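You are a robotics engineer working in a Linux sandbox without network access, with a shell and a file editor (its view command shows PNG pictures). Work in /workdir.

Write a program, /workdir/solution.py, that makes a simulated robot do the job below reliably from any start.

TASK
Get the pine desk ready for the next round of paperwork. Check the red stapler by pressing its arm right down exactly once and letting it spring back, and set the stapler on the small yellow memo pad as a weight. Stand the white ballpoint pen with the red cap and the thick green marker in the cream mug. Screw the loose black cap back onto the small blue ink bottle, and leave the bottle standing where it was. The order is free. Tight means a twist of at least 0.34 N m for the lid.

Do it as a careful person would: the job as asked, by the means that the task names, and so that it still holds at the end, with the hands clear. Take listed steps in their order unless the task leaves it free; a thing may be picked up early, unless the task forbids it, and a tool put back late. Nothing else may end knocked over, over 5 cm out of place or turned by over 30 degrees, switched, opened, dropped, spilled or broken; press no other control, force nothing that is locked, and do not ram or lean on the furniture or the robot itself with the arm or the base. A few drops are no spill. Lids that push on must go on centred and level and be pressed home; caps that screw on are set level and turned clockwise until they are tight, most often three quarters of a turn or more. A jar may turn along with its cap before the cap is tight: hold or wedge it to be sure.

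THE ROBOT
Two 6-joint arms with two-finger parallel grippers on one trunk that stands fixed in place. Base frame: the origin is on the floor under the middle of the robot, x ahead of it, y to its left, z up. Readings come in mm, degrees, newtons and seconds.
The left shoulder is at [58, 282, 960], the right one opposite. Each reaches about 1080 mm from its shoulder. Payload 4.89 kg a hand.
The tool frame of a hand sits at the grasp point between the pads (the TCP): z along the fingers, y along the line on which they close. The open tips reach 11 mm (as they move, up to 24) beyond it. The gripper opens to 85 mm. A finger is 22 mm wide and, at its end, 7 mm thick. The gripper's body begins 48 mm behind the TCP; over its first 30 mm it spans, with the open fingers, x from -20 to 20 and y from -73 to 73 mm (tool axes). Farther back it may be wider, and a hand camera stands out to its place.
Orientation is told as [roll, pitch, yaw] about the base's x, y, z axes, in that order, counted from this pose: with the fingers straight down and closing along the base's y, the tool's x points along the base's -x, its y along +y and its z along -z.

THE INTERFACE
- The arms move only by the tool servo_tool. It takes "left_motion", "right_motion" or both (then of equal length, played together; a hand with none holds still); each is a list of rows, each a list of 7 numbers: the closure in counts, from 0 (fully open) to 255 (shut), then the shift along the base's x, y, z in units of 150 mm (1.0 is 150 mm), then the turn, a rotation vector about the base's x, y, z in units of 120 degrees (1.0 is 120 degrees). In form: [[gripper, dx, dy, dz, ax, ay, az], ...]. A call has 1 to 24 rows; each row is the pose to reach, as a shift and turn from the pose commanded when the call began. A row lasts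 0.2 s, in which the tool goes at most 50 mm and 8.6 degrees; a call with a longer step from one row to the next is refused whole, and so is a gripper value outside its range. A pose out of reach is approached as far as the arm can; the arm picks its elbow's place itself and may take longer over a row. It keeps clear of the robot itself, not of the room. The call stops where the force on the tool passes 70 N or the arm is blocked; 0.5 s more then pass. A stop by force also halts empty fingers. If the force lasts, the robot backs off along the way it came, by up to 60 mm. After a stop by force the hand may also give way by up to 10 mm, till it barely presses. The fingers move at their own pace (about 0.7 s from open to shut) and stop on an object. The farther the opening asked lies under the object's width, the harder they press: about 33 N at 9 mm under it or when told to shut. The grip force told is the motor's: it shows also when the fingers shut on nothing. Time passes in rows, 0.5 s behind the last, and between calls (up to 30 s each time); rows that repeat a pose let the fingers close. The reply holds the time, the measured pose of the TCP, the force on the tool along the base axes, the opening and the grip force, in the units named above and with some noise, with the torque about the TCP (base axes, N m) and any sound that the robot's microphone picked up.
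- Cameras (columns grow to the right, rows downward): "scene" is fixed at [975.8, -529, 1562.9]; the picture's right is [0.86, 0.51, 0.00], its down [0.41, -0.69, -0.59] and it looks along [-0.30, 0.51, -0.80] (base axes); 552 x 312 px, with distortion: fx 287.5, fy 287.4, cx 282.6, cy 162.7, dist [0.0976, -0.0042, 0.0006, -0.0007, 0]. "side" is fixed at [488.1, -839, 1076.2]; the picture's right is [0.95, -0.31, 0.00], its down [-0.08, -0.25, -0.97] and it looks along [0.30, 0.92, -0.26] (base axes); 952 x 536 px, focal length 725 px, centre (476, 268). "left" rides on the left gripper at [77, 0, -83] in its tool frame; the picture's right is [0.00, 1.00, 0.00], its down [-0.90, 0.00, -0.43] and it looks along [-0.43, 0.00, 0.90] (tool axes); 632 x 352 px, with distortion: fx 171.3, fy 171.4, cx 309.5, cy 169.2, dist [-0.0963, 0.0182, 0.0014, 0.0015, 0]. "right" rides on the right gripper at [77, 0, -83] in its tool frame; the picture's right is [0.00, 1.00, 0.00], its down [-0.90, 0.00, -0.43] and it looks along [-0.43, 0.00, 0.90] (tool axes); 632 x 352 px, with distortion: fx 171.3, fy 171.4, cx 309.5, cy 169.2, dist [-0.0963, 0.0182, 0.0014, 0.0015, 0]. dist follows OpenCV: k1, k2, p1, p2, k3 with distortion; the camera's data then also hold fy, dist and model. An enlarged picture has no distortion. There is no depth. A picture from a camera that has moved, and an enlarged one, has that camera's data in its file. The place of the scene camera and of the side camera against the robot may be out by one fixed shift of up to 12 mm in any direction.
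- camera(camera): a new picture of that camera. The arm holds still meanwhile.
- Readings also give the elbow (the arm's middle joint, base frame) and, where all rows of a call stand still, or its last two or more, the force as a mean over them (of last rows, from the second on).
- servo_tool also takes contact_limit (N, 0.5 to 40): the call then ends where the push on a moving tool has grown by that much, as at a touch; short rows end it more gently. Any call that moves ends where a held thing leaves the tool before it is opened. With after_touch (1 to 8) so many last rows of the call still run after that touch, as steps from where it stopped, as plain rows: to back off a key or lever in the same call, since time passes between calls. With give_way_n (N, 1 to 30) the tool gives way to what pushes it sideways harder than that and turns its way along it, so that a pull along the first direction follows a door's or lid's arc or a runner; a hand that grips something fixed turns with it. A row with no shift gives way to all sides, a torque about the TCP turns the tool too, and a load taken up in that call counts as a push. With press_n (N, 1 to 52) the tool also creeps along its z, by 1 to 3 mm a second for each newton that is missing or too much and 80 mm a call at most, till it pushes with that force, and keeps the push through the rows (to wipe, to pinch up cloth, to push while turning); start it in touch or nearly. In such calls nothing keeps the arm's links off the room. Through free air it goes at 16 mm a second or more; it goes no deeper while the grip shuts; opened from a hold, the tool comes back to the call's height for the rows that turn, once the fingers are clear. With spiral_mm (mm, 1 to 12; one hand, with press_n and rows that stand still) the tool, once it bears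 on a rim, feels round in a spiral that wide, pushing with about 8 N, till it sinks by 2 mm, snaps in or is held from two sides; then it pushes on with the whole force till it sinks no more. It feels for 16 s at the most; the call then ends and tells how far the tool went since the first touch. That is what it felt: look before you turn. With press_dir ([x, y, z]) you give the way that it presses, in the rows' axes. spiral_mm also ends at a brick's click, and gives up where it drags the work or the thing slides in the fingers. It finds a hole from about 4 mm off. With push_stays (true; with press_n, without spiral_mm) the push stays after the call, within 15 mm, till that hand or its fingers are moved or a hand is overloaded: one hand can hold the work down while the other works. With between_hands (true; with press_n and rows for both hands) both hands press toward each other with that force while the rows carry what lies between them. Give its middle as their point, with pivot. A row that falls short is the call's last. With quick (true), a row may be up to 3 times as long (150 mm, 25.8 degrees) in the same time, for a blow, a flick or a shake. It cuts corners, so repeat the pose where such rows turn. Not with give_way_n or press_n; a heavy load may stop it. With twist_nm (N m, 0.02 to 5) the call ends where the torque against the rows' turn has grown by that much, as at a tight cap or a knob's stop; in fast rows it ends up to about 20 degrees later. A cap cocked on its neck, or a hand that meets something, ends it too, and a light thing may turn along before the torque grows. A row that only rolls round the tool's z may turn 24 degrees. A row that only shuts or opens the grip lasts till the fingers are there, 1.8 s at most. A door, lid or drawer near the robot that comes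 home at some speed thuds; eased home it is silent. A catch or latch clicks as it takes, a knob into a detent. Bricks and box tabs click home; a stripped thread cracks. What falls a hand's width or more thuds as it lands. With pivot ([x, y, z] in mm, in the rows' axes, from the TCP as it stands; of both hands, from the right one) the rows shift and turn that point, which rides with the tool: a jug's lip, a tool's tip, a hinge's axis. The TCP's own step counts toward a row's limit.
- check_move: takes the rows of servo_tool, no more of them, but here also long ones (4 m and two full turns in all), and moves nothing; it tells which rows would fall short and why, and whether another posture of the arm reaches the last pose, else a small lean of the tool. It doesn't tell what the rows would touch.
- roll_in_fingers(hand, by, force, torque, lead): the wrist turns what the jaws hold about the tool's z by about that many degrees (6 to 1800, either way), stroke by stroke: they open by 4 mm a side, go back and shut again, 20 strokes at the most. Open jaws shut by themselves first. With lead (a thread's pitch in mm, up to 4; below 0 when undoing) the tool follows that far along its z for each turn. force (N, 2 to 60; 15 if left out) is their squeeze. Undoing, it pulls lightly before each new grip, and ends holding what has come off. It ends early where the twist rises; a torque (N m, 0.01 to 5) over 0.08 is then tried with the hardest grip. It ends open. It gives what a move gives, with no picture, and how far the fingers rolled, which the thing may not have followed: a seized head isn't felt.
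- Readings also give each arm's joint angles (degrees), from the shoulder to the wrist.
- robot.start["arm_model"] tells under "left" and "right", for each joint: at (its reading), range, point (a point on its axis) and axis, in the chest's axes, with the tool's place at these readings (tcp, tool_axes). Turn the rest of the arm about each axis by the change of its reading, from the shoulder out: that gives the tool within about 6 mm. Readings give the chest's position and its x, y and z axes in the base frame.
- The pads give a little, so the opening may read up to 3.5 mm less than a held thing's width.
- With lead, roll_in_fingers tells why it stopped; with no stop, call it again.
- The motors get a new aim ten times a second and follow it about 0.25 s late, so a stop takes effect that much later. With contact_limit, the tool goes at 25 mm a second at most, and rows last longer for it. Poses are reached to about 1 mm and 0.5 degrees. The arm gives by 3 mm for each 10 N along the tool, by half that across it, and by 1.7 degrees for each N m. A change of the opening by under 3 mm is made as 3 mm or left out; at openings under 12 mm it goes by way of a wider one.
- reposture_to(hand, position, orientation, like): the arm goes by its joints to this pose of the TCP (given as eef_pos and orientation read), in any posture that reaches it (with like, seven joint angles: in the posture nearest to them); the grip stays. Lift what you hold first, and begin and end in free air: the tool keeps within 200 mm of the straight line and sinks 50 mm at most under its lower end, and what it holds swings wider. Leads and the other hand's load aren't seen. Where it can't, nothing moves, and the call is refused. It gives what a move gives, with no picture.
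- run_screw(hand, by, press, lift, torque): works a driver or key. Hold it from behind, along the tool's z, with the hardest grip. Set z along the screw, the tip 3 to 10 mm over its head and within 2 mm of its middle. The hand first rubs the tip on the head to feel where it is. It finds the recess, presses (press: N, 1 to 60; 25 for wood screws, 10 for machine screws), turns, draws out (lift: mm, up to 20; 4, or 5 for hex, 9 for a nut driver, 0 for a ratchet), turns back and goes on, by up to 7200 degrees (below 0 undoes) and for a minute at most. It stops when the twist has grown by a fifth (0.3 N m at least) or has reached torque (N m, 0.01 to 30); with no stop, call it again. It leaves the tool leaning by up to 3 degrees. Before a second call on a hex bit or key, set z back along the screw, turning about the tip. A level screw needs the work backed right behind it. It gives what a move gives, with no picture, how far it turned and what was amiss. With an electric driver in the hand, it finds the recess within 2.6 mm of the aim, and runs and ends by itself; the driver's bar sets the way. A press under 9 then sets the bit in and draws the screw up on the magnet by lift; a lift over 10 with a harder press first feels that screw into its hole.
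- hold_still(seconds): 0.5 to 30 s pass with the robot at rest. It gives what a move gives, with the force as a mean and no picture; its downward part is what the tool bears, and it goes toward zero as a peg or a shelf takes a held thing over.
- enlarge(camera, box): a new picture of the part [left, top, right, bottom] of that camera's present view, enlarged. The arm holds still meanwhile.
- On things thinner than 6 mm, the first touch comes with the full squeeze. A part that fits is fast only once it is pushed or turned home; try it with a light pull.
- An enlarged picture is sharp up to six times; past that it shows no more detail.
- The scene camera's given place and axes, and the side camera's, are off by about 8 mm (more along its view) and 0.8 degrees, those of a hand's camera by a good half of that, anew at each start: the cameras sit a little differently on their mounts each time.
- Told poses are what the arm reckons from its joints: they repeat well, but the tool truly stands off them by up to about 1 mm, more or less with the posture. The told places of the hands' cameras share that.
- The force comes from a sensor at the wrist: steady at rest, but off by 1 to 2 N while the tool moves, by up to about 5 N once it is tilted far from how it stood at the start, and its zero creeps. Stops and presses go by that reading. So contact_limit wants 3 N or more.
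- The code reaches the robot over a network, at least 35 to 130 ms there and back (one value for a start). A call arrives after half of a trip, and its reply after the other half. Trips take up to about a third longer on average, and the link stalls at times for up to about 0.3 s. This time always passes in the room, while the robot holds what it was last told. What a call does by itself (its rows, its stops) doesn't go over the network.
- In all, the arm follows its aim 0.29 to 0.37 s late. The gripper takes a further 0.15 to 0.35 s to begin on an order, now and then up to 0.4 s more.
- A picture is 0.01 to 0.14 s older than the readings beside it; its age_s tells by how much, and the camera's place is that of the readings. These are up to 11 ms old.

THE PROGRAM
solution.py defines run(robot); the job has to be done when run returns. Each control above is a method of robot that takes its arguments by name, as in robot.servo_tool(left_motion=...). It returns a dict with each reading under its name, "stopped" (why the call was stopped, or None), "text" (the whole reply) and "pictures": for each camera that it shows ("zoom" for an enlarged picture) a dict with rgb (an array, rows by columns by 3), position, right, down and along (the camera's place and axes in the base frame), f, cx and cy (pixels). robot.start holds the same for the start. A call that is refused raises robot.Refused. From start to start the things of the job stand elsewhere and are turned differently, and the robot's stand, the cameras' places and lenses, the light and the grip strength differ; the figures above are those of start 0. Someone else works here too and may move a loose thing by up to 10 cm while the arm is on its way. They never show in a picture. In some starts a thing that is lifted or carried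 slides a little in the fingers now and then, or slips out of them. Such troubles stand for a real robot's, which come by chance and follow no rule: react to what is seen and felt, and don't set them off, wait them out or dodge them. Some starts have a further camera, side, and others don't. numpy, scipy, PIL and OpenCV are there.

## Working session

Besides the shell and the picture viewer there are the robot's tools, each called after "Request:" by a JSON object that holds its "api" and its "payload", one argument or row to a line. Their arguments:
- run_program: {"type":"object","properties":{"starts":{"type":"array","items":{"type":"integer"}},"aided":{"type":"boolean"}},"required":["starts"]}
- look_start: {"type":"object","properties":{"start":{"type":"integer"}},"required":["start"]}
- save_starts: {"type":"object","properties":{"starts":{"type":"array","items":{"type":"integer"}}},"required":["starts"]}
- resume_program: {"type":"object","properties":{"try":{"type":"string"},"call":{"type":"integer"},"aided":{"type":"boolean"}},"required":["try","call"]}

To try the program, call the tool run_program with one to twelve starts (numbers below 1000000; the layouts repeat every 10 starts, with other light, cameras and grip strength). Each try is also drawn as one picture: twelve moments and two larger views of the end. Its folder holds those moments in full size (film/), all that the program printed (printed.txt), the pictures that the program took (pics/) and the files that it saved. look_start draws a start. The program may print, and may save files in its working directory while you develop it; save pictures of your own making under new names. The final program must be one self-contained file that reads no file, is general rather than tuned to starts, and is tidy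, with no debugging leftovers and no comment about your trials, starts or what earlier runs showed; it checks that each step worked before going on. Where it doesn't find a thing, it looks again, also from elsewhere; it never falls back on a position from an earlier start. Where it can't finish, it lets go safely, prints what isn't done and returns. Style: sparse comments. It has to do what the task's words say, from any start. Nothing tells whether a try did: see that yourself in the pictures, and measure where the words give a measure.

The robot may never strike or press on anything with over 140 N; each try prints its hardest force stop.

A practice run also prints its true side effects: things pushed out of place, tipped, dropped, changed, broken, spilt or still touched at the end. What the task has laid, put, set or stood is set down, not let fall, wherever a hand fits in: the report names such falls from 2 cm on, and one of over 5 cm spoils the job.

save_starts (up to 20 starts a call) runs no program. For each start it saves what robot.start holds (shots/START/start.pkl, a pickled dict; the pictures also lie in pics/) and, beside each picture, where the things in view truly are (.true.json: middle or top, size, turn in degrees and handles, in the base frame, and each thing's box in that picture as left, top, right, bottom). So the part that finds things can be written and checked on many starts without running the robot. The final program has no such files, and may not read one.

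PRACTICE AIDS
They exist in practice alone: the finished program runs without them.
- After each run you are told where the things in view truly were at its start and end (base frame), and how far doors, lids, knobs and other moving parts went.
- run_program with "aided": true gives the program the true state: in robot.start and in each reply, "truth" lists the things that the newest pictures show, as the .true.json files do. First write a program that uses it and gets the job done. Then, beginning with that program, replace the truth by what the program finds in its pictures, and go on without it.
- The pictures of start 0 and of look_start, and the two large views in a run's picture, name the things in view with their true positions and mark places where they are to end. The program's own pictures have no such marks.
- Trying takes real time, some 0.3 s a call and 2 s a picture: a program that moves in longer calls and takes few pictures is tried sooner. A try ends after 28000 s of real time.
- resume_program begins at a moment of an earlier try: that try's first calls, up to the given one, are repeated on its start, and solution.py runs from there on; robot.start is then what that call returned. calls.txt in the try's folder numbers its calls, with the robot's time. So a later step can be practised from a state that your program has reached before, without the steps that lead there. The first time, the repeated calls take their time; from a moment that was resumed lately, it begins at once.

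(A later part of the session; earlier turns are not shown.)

```bash
cd /workdir && cat src/6_job.py
```

```text
TRIES = 6
TIGHT, TIGHT_ENOUGH = 0.5, 0.41
CAP_SEAT, CAP_PLAY = 48.0, 0.8
STROKE, TIGHTENING_STROKE = 110.0, 60.0
STAPLER_NOSE = np.array([-59.0, 0.0, 54.0])
PEN_LEAN = 22.0


def any_turn(place, toll):
    """Targets for a round thing, at this toll for each degree that it ends turned by."""
    return [(toll * abs(yaw), Pose(place, turn(UP, yaw))) for yaw in range(-180, 180, 30)]


def arc(pose, centre, angle):
    return [swung(pose, centre, part) for part in np.linspace(0, angle, int(abs(angle) / 7.5) + 2)]


class Job(Hands):
    """The steps of the job and the checks of their results."""

    def __init__(self, robot):
        super().__init__(robot)
        self.failures = Failed, robot.Refused
        self.loose = set(SHAPES)
        self.bottle_home = None
        self.upset = self.tight = self.pressed = self.checked = False

    def find(self, name):
        if name not in self.desk.things:
            raise Failed(f"the {name} is not in sight")
        return self.desk.things[name]

    def overhead(self, name):
        """An arm, the thing, and a pose from which that arm's camera looks down on it."""
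        thing = self.find(name)
        arm = min(self.arms, key=lambda arm: apart(arm.base, thing.p))
        R = attitude(bearing(thing.p - arm.base))
        return arm, thing, arm.drawn_in(Pose(thing.p + (height_of(name) + 190) * UP - R @ CAMERA, R))

    def carry(self, name, targets, support=None):
        arm = self.pick(self.find(name), targets)
        self.set_down(arm, self.landing(arm, targets), support)

    def station(self, toll, yaws, cost):
        """Have the bottle stand where cost(place, yaw) is low, moving it if that is worth the toll; returns the yaw."""
        bottle = self.find("bottle")
        if self.bottle_home is None:
            self.bottle_home = bottle.p
        options = [(0.2 * abs(yaw), bottle.p, yaw) for yaw in yaws]
        for spot in self.desk.spots():
            if self.desk.crowding(spheres_of("bottle", Pose(spot, bottle.R))[None], "bottle") == 0:
                options += [(toll + 0.2 * (apart(spot, bottle.p) + abs(yaw)), spot, yaw) for yaw in yaws]
        place, yaw = cheapest(options, cost, "work on the bottle")
        if place is not bottle.p:
            self.carry("bottle", any_turn(place, 1))
        return yaw

    def screw_cap(self):
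        if "cap" in self.loose:
            self.start_cap()
        self.tighten_cap()

    def start_cap(self):
        """Set the cap on the neck and run it down the thread with one hand."""
        def seat(grip, place, yaw):
            return compose(Pose(place + CAP_SEAT * UP, turn(UP, yaw)), grip)

        def cost(arm, grip, place, yaw):
            start = seat(grip, place, yaw)
            poses = [raised(start, 20), *arc(start, place, -STROKE)[::3]]
            return self.strain(arm, poses, 50.0, "bottle", "cap") + 0.1 * abs(arm.roll(poses[4]))

        def plan(bottle, grip, arms):
            options = [(0, arm, grip, bottle.p, yaw) for arm in arms for yaw in yaws]
            arm, *choice = cheapest(options, cost, "turn the cap")
            return arm, seat(*choice)

        upright, yaws = pinch("cap", 6 * UP, 0, 0, 1.5), range(-180, 180, 30)
        self.station(1000, yaws, lambda *at: min(cost(arm, upright, *at) for arm in self.arms))
        self.aim(self.find("bottle"), 30, lambda bottle: plan(bottle, upright, self.arms))
        bottle = self.find("bottle")
        arm = self.pick(self.find("cap"), any_turn(bottle.p + CAP_SEAT * UP, 0))
        self.seat_cap(*plan(bottle, arm.load.grip, [arm]))
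        self.run_down(arm)

    def seat_cap(self, arm, pose):
        """Dab the cap on the rim, each time where the neck most likely is, until it sinks over it."""
        shifts = np.mgrid[-5:5.1:0.25, -5:5.1:0.25, :1].reshape(3, -1).T
        belief = (1 + (shifts ** 2).sum(1) / 5) ** -3
        near = cdist(shifts, shifts) < CAP_PLAY
        self.travel(arm, raised(pose, 20))
        self.confirm(arm, self.find("bottle"))
        for _ in range(36):
            best = np.argmax(near @ belief)
            trial = Pose(pose.p + shifts[best], pose.R)
            arm.move(raised(trial, 9))
            if not arm.feel(raised(trial, -4), step=2.0):
                break
            reached = arm.measured.p - pose.p
            if reached[2] < 2.5:
                return
            belief[np.hypot(*(shifts - reached)[:, :2].T) < CAP_PLAY] *= 0.1
            belief[near[best]] *= 0.7
        raise Failed("the cap did not go onto the neck")

    def run_down(self, arm):
        """Let the cap settle level, then turn it stroke by stroke while it sinks."""
        start, sunk = arm.pose, 0.0
        centre = carried(arm, start).p
        self.desk.note(self.find("bottle")._replace(p=np.r_[centre[:2], self.desk.z]))
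        self.loose.discard("cap")
        self.let_go(arm)
        for press in (7, 7, 10, 10, 10):
            arm.move(start)
            self.shut_on(arm, "cap")
            poses = arc(raised(start, -press), centre, -STROKE)
            arm.move(poses[0])
            before = arm.measured.p[2]
            arm.move(*poses)
            sunk += before - arm.measured.p[2]
            arm.move(raised(arm.pose, press - 2))
            self.let_go(arm)
            if sunk > 1.8:
                break
        arm.move(arm.drawn_in(raised(arm.pose, 25)))

    def tighten_cap(self):
        """Hold the bottle with the right hand and tighten the cap with the left, the two leaning apart."""
        def poses(place, yaw):
            frame = Pose(place, turn(UP, yaw))
            return compose(frame, pinch("bottle", 11.5 * UP, 80, 45, 4)), compose(frame, pinch("cap", 49 * UP, -70, 35, 41))

        def cost(place, yaw):
            hold, twist = poses(place, yaw)
            return (self.strain(self.right, [hold, raised(hold, 70)], 64.0, "bottle")
                    + self.strain(self.left, [raised(twist, 35), *arc(twist, place, -TIGHTENING_STROKE)[::3]], 52.0, "bottle"))

        yaw = self.station(60, range(-45, 46, 15), cost)
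        self.right.opening = 64.0
        self.straddle(*self.aim(self.find("bottle"), 70, lambda bottle: (self.right, poses(bottle.p, yaw)[0])), 70, 64.0)
        self.shut_on(self.right, "bottle")
        bottle = self.find("bottle")
        self.right.load = Load(bottle, compose(inverse(bottle), self.right.pose), np.empty((0, 4)))
        self.straddle(self.left, poses(bottle.p, yaw)[1], 35, 44.0)
        self.wring(self.left, bottle.p)
        self.tight = True
        self.withdraw()

    def wring(self, arm, centre):
        def twist():
            return arm.moment[2] + np.cross(arm.measured.p - centre, arm.force)[2] / 1000

        start, most = arm.pose, 0.0
        for _ in range(12):
            arm.move(start, start)
            zero, turned = twist(), 0.0
            self.shut_on(arm, "cap")
            while most < TIGHT and turned < TIGHTENING_STROKE:
                turned = min(turned + np.clip((TIGHT - most) / 0.045, 3, 10), TIGHTENING_STROKE)
                arm.move(*[swung(start, centre, -turned)] * 2)
                most = max(most, twist() - zero)
            if most >= TIGHT_ENOUGH:
                return
            arm.jaws(44.0)
        raise Failed("the cap does not get tight")

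    def bottle_in_place(self):
        return self.bottle_home is None or apart(self.inspect(*self.overhead("bottle")).p, self.bottle_home) < 9

    def return_bottle(self):
        self.carry("bottle", any_turn(self.bottle_home, 3))

    def press_stapler(self):
        def plan(stapler):
            options = [(abs(tilt) + 0.3 * apart(stapler.p, arm.base), arm,
                        compose(stapler, backed(Pose(STAPLER_NOSE, attitude(yaw, tilt)), tip_reach(0))))
                       for arm in self.arms for yaw in (0, 180) for tilt in range(-24, 25, 8)]
            return cheapest(options, lambda arm, pose: 0.1 * abs(arm.roll(pose))
                            + self.strain(arm, [raised(pose, 20), raised(pose, -12)], 0.0, "stapler"), "press the stapler")

        if self.pressed:
            return
        arm, top = self.aim(self.find("stapler"), 20, plan)
        stapler = self.find("stapler")
        arm.opening = 60.0
        self.travel(arm, raised(top, 20))
        arm.move(raised(top, 5))
        self.confirm(arm, stapler)
        arm.jaws(0.0)
        self.push_once(arm)
        arm.move(raised(top, 20), step=10.0)

    def push_once(self, arm):
        """Push the stapler's arm down, step by step, until it gives no more; then feel it follow the fingers up."""
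        rest, start, touches = arm.force, arm.pose, []
        push, stalled = np.zeros(3), False
        while not stalled and np.linalg.norm(push) < 60 and arm.measured.p[2] > start.p[2] - 26:
            stopped = arm.follow([Pose(arm.pose.p + [*push[:2] / 8, -4.0], start.R)] * 2)
            push = arm.force - rest
            if push[2] > 3:
                touches.append(arm.measured.p)
                self.pressed |= touches[0][2] - touches[-1][2] > 8
                stalled = self.pressed and touches[-2][2] - touches[-1][2] < 0.5
            if stopped:
                break
        if not stalled:
            raise Failed("the stapler's arm did not come to its stop")
        arm.move(Pose(touches[0] - 4 * UP, start.R), step=10.0)
        self.checked = arm.force[2] - rest[2] > 1.5

    def stapler_on_pad(self):
        if "stapler" not in self.loose:
            arm, stapler, pose = self.overhead("stapler")
            view = self.view_of(arm, stapler, pose)
            if stays(view, stapler) and stays(behind(view, stapler), self.find("pad")):
                return True
            self.loose |= {"stapler", "pad"}
            self.survey(self.loose)
        return False

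    def weigh_pad(self):
        pad = self.inspect(*self.overhead("pad"))
        self.carry("stapler", [(60 * abs(heading(yaw)[0]), compose(pad, Pose(PAD_HEIGHT * UP, turn(UP, yaw))))
                               for yaw in range(0, 360, 30)], pad)
        self.loose -= {"stapler", "pad"}

    def in_mug(self, name):
        arm, mug, pose = self.overhead("mug")
        mug = self.inspect(arm, mug, pose)
        if name in self.loose and name in self.desk.things:
            return False
        for shift in [0, *(40 * heading(yaw) for yaw in (60, 180, 300))]:
            if leaning := standing(self.view_of(arm, mug, Pose(pose.p + shift, pose.R)), name, mug):
                self.desk.note(leaning)
                self.loose.discard(name)
                return True
        self.loose.add(name)
        self.desk.lose(name)
        return False

    def stand_in_mug(self, name):
        """Take the pen or marker near one end and lower it, leaning, until it is on the mug's floor."""
        mug = self.find("mug")
        arm = self.pick(self.find(name))
        grip = arm.load.grip
        outward = -np.sign(grip.p[0]) * heading(0)
        tip = (outward * PEN_LENGTH / 2 + WIDTHS[name] / 2 * UP - grip.p) @ grip.R
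        tilt = np.degrees(np.arccos(outward @ grip.R[:, 2])) - PEN_LEAN
        hover = MUG_HEIGHT + 15

        def cost(low):
            way = [raised(low, dz) for dz in np.linspace(0, hover, 5)]
            return self.snagged(low) + self.strain(arm, way, arm.width + 20, "mug")

        options = [(abs(side) + 0.1 * abs(yaw), Pose(mug.p + turn(UP, yaw) @ [-14, side, MUG_FLOOR] - R @ tip, R))
                   for yaw in range(-90, 91, 15) for side in (0, -9, 9, -16, 16) for R in [attitude(yaw, tilt)]]
        low, = cheapest(options, cost, "reach the mug")
        self.travel(arm, raised(low, hover))
        try:
            if arm.feel(low, 3.0, 5.0) and arm.pose.p[2] > low.p[2] + 25:
                raise Failed(f"the {name} did not go into the mug")
            self.confirm(arm, mug)
        except Failed:
            self.snags.append(low)
            arm.move(raised(low, hover), step=15.0)
            raise
        self.desk.note(carried(arm, arm.pose))
        self.loose.discard(name)
        self.let_go(arm)
        arm.move(backed(arm.pose, 50), step=20.0)

    def withdraw(self):
        """Put back what is held and take both hands clear."""
        for arm in self.arms:
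            if arm.rests():
                continue
            arm.jaws(arm.opening)
            if arm.load and abs(arm.width - WIDTHS[arm.load.origin.name]) > 4.5:
                self.desk.lose(arm.load.origin.name)
            elif arm.load and arm.load.origin.name not in self.desk.things:
                arm.move(arm.drawn_in(raised(arm.pose, 15)))
                self.set_down(arm, compose(arm.load.origin, arm.load.grip))
            self.let_go(arm)
            arm.follow(arm.path(arm.pose, arm.drawn_in(raised(arm.pose, 60)), 20.0))
            self.park(arm)

    def achieve(self, holds, act):
        """Act until the check holds; after a failure, withdraw and look over the desk anew."""
        for left in range(TRIES, -1, -1):
            try:
                if self.upset:
                    self.withdraw()
                    if self.surveys:
                        self.survey(self.loose)
                    self.upset = False
                if holds():
                    return True
                if left:
                    act()
            except self.failures as why:
                print(f"Setback: {why}")
                self.upset = True
        return False


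def run(robot):
    job = Job(robot)
    goals = {
        "screw the cap tight": (lambda: job.tight, job.screw_cap),
        "leave the ink bottle where it was": (job.bottle_in_place, job.return_bottle),
        "check the stapler": (lambda: job.checked, job.press_stapler),
        "set the stapler on the memo pad": (job.stapler_on_pad, job.weigh_pad),
        "stand the marker in the mug": (lambda: job.in_mug("marker"), lambda: job.stand_in_mug("marker")),
        "stand the pen in the mug": (lambda: job.in_mug("pen"), lambda: job.stand_in_mug("pen")),
    }
    undone = list(goals)
    if job.achieve(lambda: job.surveys, job.get_bearings):
        for _ in range(2):  # the second round sees to it that everything still holds
            undone = [goal for goal, steps in goals.items() if not job.achieve(*steps)]
    if not job.achieve(lambda: all(arm.rests() for arm in job.arms), job.withdraw):
        undone.append("take the hands clear")
    print("\n".join(f"Not done: {goal}" for goal in undone) or "The desk is ready.")
```

```bash
cd /workdir && ls runs | tail -12 && ./ev 020 "EVENT|FAILED|stroke|wrung|Setback|left the tool" && cat dev/shim.py dev/wrap.py
```

```text
017_start13
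017_start14
017_start19
018_start19
019_start15
019_start16
019_start17
019_start18
019_start19
020_start16
020_start17
020_start18
== 020_start16
[39 79] stroke [945. 348.8 820.4] -35 -72
[45 89] stroke [944.9 348.9 818.2] -145 -86
[51 102] stroke [944.7 348.3 818. ] 105 -96
[85 163] wrung 0.51 [-0.3 -1.2 0.6] {c: [818, 317, 797], yaw: 39, tilt: 0, z: [792, 803]} {c: [818, 318, 773], yaw: -100, tilt: 1, z: [746, 799]}
== 020_start18
[39 80] stroke [877.6 288. 832.1] -89 -50
[45 91] stroke [878.5 288.6 830. ] 161 -53
[51 104] stroke [878.4 288.8 829.7] 51 -58
[80 160] wrung 0.57 [ 2.7 -0.3 -1.3] {c: [795, 296, 810], yaw: 4, tilt: 1, z: [804, 815]} {c: [795, 296, 785], yaw: -59, tilt: 1, z: [758, 812]}
[128 232] EVENT moved stapler [893, 22, 775] [-55. 30. 0.] yaw 2 tilt 0 last seen 127
[128 232] FAILED Setback: the left hand met something on its way down
== 020_start17
[73 126] stroke [750.7 381.6 821.5] -2 104
[79 136] stroke [750.7 381.4 819.4] -112 95
[85 150] stroke [750.3 381.2 819.5] 138 83
[114 201] wrung 0.48 [-1.5 0.4 1.1] {c: [794, 236, 799], yaw: 48, tilt: 0, z: [793, 804]} {c: [794, 236, 774], yaw: 44, tilt: 0, z: [747, 800]}
[142 250] EVENT moved stapler [854, -38, 764] [36. 48. 0.] yaw 5 tilt 0 last seen 141
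[143 250] FAILED Setback: the stapler is no longer under the hand
[212 356] ! servo_tool [stopped in row 8 (right hand): the held thing left the tool; the commanded pose is now the measured one]
[212 356] FAILED Setback: the right arm was stopped: stopped in row 8 (right hand): the held thing left the tool; the commanded pose is now the measured one
[246 409] EVENT moved marker [750, -603, 774] [ 31. 99. -20.] yaw 161 tilt 180 last seen 211

# ---- development shim
import pickle as _pk, builtins as _b, time as _t
_log=open('log.txt','w'); _REC=[]; _S={'truth':{}, 'n':0, 'clock':0}
np.set_printoptions(precision=1,suppress=True,linewidth=200)
def log(*a): _b.print(f"[{_S['n']} {_S['clock']:.0f}]",*[round(float(x),2) if isinstance(x,(float,np.floating)) else x for x in a],file=_log,flush=True)
def print(*a): _b.print(*a); log('FAILED' if 'Setback' in a[0] else 'SAY',*a)
class _Spy:
    def __init__(s,r):
        s._r=r; s.start=r.start; s.Refused=r.Refused; s._see(r.start)
    def _see(s,r):
        _S['clock']=r.get('clock',_S['clock'])
        for t in r.get('truth') or []:
            k=t['name']+('_top' if 'top' in t else ''); old=_S['truth'].get(k); _S['truth'][k]=t
            if k not in [v[0] for v in _TN.values()]: continue
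            held=[a for a in _S.get('arms',()) if a.load and _TN[a.load.origin.name][0]==k]
            if held and held[0].side+'_eef_pos' in r:
                a=copy.copy(held[0]); a.read(r); rel=(t['centre']-a.measured.p)@a.measured.R
                if _S.get('load') is not a.load.origin: _S['load']=a.load.origin; _S['rel']=rel
                if np.linalg.norm(rel-_S['rel'])>1.8 and a.opening==0: log('EVENT slide',k,rel-_S['rel'],'tilt',t['tilt'],'z',t['foot_top_z'],'w',a.width,'down',-a.measured.R[2]); _S['rel']=rel
            elif old and 'centre' in t and 'yaw' in t and apart(t['centre'],old['centre'])>8 and not held and not(k=='lid' and t['centre'][2]>780) and not(k in('marker','ballpoint pen') and min(t['centre'][2],old['centre'][2])>790):
                log('EVENT moved',k,old['centre'],np.subtract(t['centre'],old['centre']),'yaw',t['yaw']-old['yaw'],'tilt',t['tilt'],'last seen',_S.get(('seen',k)))
            _S['seen',k]=_S['n']
        _S['clock']=r.get('clock',_S['clock'])
        if 'left_finger_force' in r: _S['ff']=(r['left_finger_force'],r['right_finger_force'])
    def __getattr__(s,n):
        f=getattr(s._r,n)
        def g(**k):
            r=f(**k); _S['n']+=1; s._see(r)
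            ex=[l for l in r['text'].split('\n') if not l.startswith(('left_','right_','chest','clock')) and 'joints allow' not in l and 'as much as was asked' not in l]
            if ex and n not in('camera','enlarge'): log('  !',n,[e[:200] for e in ex])
            return r
        return g
def _keep(pic,side,pose,tag):
    d=dict(pic); d['png']=cv2.imencode('.png',d.pop('rgb'))[1]
    _REC.append(dict(pic=d,side=side,pose=tuple(pose),tag=tag,truth=dict(_S['truth']),n=_S['n']))
def _dump(): _pk.dump(_REC,open('rec.pkl','wb'))
_TN=dict(stapler=('stapler',90),pad=('memo pad',90),pen=('ballpoint pen',0),marker=('marker',-90),mug=('mug_top',0),bottle=('ink bottle',0),cap=('lid',0))
def _true(n):
    t=_S['truth'][_TN[n][0]]; z=_S['truth']['memo pad']['foot_top_z'][0]
    return Thing(n,np.array([*(t.get('centre') or t['top'])[:2],z],float),turn(UP,t['yaw']+_TN[n][1]),1)
def _tr(n):
    t=_S['truth'].get(n,{}); return {k:t[k] for k in('centre','yaw','tilt','foot_top_z','now') if k in t}

_run=run
def _wrap(cls,n,post):
    f=getattr(cls,n)
    def g(*a,**k):
        t=_t.process_time(); r=f(*a,**k); post(r,_t.process_time()-t,*a); return r
    setattr(cls,n,g)
def _err(t):
    if not _S['truth'] or _TN[t.name][0] not in _S['truth']: return (t.name,t.p,round(t.score,2))
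    u=_true(t.name); return f"{t.name} {t.p-u.p} {wrap(bearing(t.R[:,0])-bearing(u.R[:,0]))*(SHAPES[t.name].turns>1):.0f} s{t.score:.2f}"
def _ps(q): 
    z=q.R[:,2]; return f"{np.int64(np.round(q.p))} y{bearing(q.R[:,1])-90:.0f} t{np.degrees(np.arcsin(-q.R[2,0])):.0f}"
_wrap(Hands,'inspect',lambda r,t,s,arm,*a:log('inspect',arm.side[0],_ps(arm.pose),_err(r),f'cpu{t:.1f}'))
_wrap(Hands,'take_stock',lambda r,t,s,*a:log('stock',[_err(x) for x in s.desk.things.values()],f'cpu{t:.1f}'))
_wrap(Hands,'touch_desk',lambda r,t,s,arm:log('touch',arm.pose.p,r,'vision',s.desk.z,_tr('memo pad').get('foot_top_z')))
_wrap(Hands,'get_bearings',lambda r,t,s:log('mounts',[c.mount for c in s.cameras.values()],f'cpu{t:.1f}'))
_wrap(Hands,'shut_on',lambda r,t,s,arm,n:log('shut',n,arm.side[0],_ps(arm.pose),arm.width,arm.force,_S.get('ff')))
_wrap(Hands,'route',lambda r,t,s,arm,g:(len(r)>1 and arm.load or t>1.5) and log('route',arm.side[0],_ps(arm.pose),[_ps(q) for q in r],f'cpu{t:.1f}'))
_wrap(Hands,'set_down',lambda r,t,s,arm,p,*a:log('set down',_ps(p)))
def _shot(r,t,s,*a):
    _REC.append(dict(pic=dict(png=cv2.imencode('.png',r.raw)[1],f=r.f,cx=r.centre[0]+.5,cy=r.centre[1]+.5,position=r.told.p,right=r.told.R[:,0],down=r.told.R[:,1],along=r.told.R[:,2]),side=s.side,tag='close' if a else 'survey',truth=dict(_S['truth']),n=_S['n'],mount=s.mount,gain=s.gain))
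_wrap(Camera,'shoot',_shot)
def run(robot):
    try: _run(_Spy(robot))
    finally:
        _dump()
        if _S['truth']: log('END',*[f"\n  {n} {_tr(n)}" for n in('lid','ink bottle','stapler','memo pad','marker','ballpoint pen','mug')])
_wrap(Hands,'__init__',lambda r,t,s,*a:_S.update(arms=s.arms,job=s))

def _ld(a): return _tr(_TN[a.load.origin.name][0]) if a.load else ''
_wrap(Arm,'feel',lambda r,t,s,g,*a:(s.load or r) and log('feel',s.load and s.load.origin.name,r,s.measured.p-g.p,s.force,_ld(s)))
_wrap(Job,'run_down',lambda r,t,s,a:log('ran down',_tr('lid'),_tr('ink bottle')))
_wrap(Job,'wring',lambda r,t,s,a,c:log('wrung',a.moment[2]+np.cross(a.measured.p-c,a.force)[2]/1000,a.force,_tr('lid'),_tr('ink bottle')))
_wrap(Job,'press_stapler',lambda r,t,s:log('pressed',s.pressed,s.checked))
_wrap(Arm,'follow',lambda r,t,s,*a:np.linalg.norm(s.force)>18 and log('force',s.side[0],s.measured.p,s.force,_tr('stapler arm').get('now')))
_stays=stays
def stays(view,thing):
    score,p=climb(lambda p:match(view,thing._replace(p=p))[0],thing.p,thing.R.T[:2],(8,4,2)); log('stays',thing.name,score,apart(p,thing.p)); return _stays(view,thing)
_standing=standing
def standing(view,name,mug):
    r=_standing(view,name,mug); log('standing',name,r and r.score); return r
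_wrap(Hands,'let_go',lambda r,t,s,a:40<a.width<48 and not s.tight and log('stroke',a.measured.p,_tr('lid').get('yaw'),_tr('ink bottle').get('yaw')))
```

```bash
cd /workdir && grep -n "def run_down" -A24 src_v1/*job*.py; cat runs/020_start17/printed.txt; ls runs/020_start17 runs/020_start17/film; sed -n '/^\[205 /,/^\[216 /p' runs/020_start17/log.txt | cut -c1-260
```

```text
116:    def run_down(self, arm):
117-        start, sunk = arm.pose, 0.0
118-        centre = compose(start, inverse(arm.load.grip)).p
119-        self.desk.things["bottle"] = self.find("bottle")._replace(p=np.r_[centre[:2], self.desk.z])
120-        arm.load = None
121-        self.loose.discard("cap")
122-        for press in (5, 5, 8, 8, 11):
123-            poses = arc(raised(start, -press), centre, -STROKE)
124-            arm.move(poses[0])
125-            before = arm.measured.p[2]
126-            arm.move(*poses)
127-            sunk += before - arm.measured.p[2]
128-            log('stroke', sunk, arm.force, arm.moment * 100, _tr('lid'), _tr('ink bottle'))
129-            arm.move(raised(arm.pose, press - 2))
130-            self.let_go(arm)
131-            if sunk > 1.8:
132-                break
133-            arm.move(start)
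134-            self.shut_on(arm, "cap")
135-        self.let_go(arm)
136-        arm.move(arm.drawn_in(raised(arm.pose, 25)))
137-
138-    def tighten_cap(self):
139-        """Hold the bottle with the right hand and tighten the cap with the left, the two leaning apart."""
140-        def poses(place, yaw):
Setback: the stapler is no longer under the hand
Setback: the right arm was stopped: stopped in row 8 (right hand): the held thing left the tool; the commanded pose is now the measured one
The desk is ready.
runs/020_start17:
calls.txt
film
film.png
log.txt
pics
printed.txt
rec.pkl
solution.py

runs/020_start17/film:
00_0s.png
01_25s.png
02_67s.png
03_86s.png
04_108s.png
05_136s.png
06_177s.png
07_221s.png
08_278s.png
09_328s.png
10_409s.png
11_481s.png
```

```bash
cd /workdir && awk -F'[][ ]' '$2>=200 && $2<=250' runs/020_start17/log.txt | cut -c1-230; for d in runs/01[5-9]_* runs/020*; do echo -n "$d: "; grep -E "stroke" $d/log.txt | awk '{printf "%s/%s ", $(NF-1), $NF}' | cut -c1-100; echo; done
```

```text
[201 337] stays stapler 0.88 2.83
[201 337] stays pad 0.84 0.0
[204 344] inspect r [ 861 -219  950] y14 t-0 mug [-0.3 -0.5  1.5] 0 s0.93 cpu0.3
[206 347] inspect r [ 845 -561  835] y50 t-15 marker [1.8 1.1 1.5] 0 s0.92 cpu0.2
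[209 351] stays marker 0.91 0.0
[210 352] shut marker r [ 786 -560  775] y50 t-15 16.4 [-1.1  0.7  0.5] (0.1, 32.0)
[212 356]   ! servo_tool ['stopped in row 8 (right hand): the held thing left the tool; the commanded pose is now the measured one']
[212 356] FAILED Setback: the right arm was stopped: stopped in row 8 (right hand): the held thing left the tool; the commanded pose is now the measured one
[237 392] stock ['mug [0.5 0.7 1.5] -1 s0.97', 'pen [ 0.1 -0.2  1.5] -0 s0.88', 'pad [ 1.1 -1.8  1.5] 180 s0.87', 'bottle [0.6 2.6 1.5] -0 s0.98', 'stapler [0.1 1.2 9.5] -0 s1.00', 'marker [33.  98.8  1.5] -19 s0.92'] cpu3.1
[240 401] inspect r [ 861 -216  950] y14 t-0 mug [-0.  -0.8  1.5] 0 s0.93 cpu0.3
[242 404] inspect r [ 849 -437  835] y31 t-15 marker [33.2 99.6  1.5] -19 s0.95 cpu0.1
[245 407] stays marker 0.94 0.0
[246 409] EVENT moved marker [750.0, -603.0, 774.0] [ 31.  99. -20.] yaw 161.0 tilt 180 last seen 211
[246 409] shut marker r [ 829 -476  775] y31 t-15 16.4 [-1.2  0.4  0.3] (0.0, 31.8)
[247 410] route r [ 829 -476  795] y31 t-15 ['[ 829 -476  830] y31 t-15', '[ 800 -237  986] y0 t53'] cpu0.1
[249 420] feel marker True [0.3 0.3 3.7] [ 0.1  1.1 -1. ] {'centre': [798.0, -236.0, 821.0], 'yaw': 90.0, 'tilt': 112, 'foot_top_z': [754.0, 887.0]}
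[250 420] stays mug 0.79 6.32
runs/015_start0: 
runs/015_start1: 
runs/016_start12: 
runs/016_start19: 
runs/017_start12: 
runs/017_start13: 
runs/017_start14: 
runs/017_start19: 
runs/018_start19: 
runs/019_start15: 
runs/019_start16: 
runs/019_start17: 
runs/019_start18: 
runs/019_start19: 
runs/020_start16: -35.0/-72.0 -145.0/-86.0 105.0/-96.0 

runs/020_start17: -2.0/104.0 -112.0/95.0 138.0/83.0 

runs/020_start18: -89.0/-50.0 161.0/-53.0 51.0/-58.0 
```

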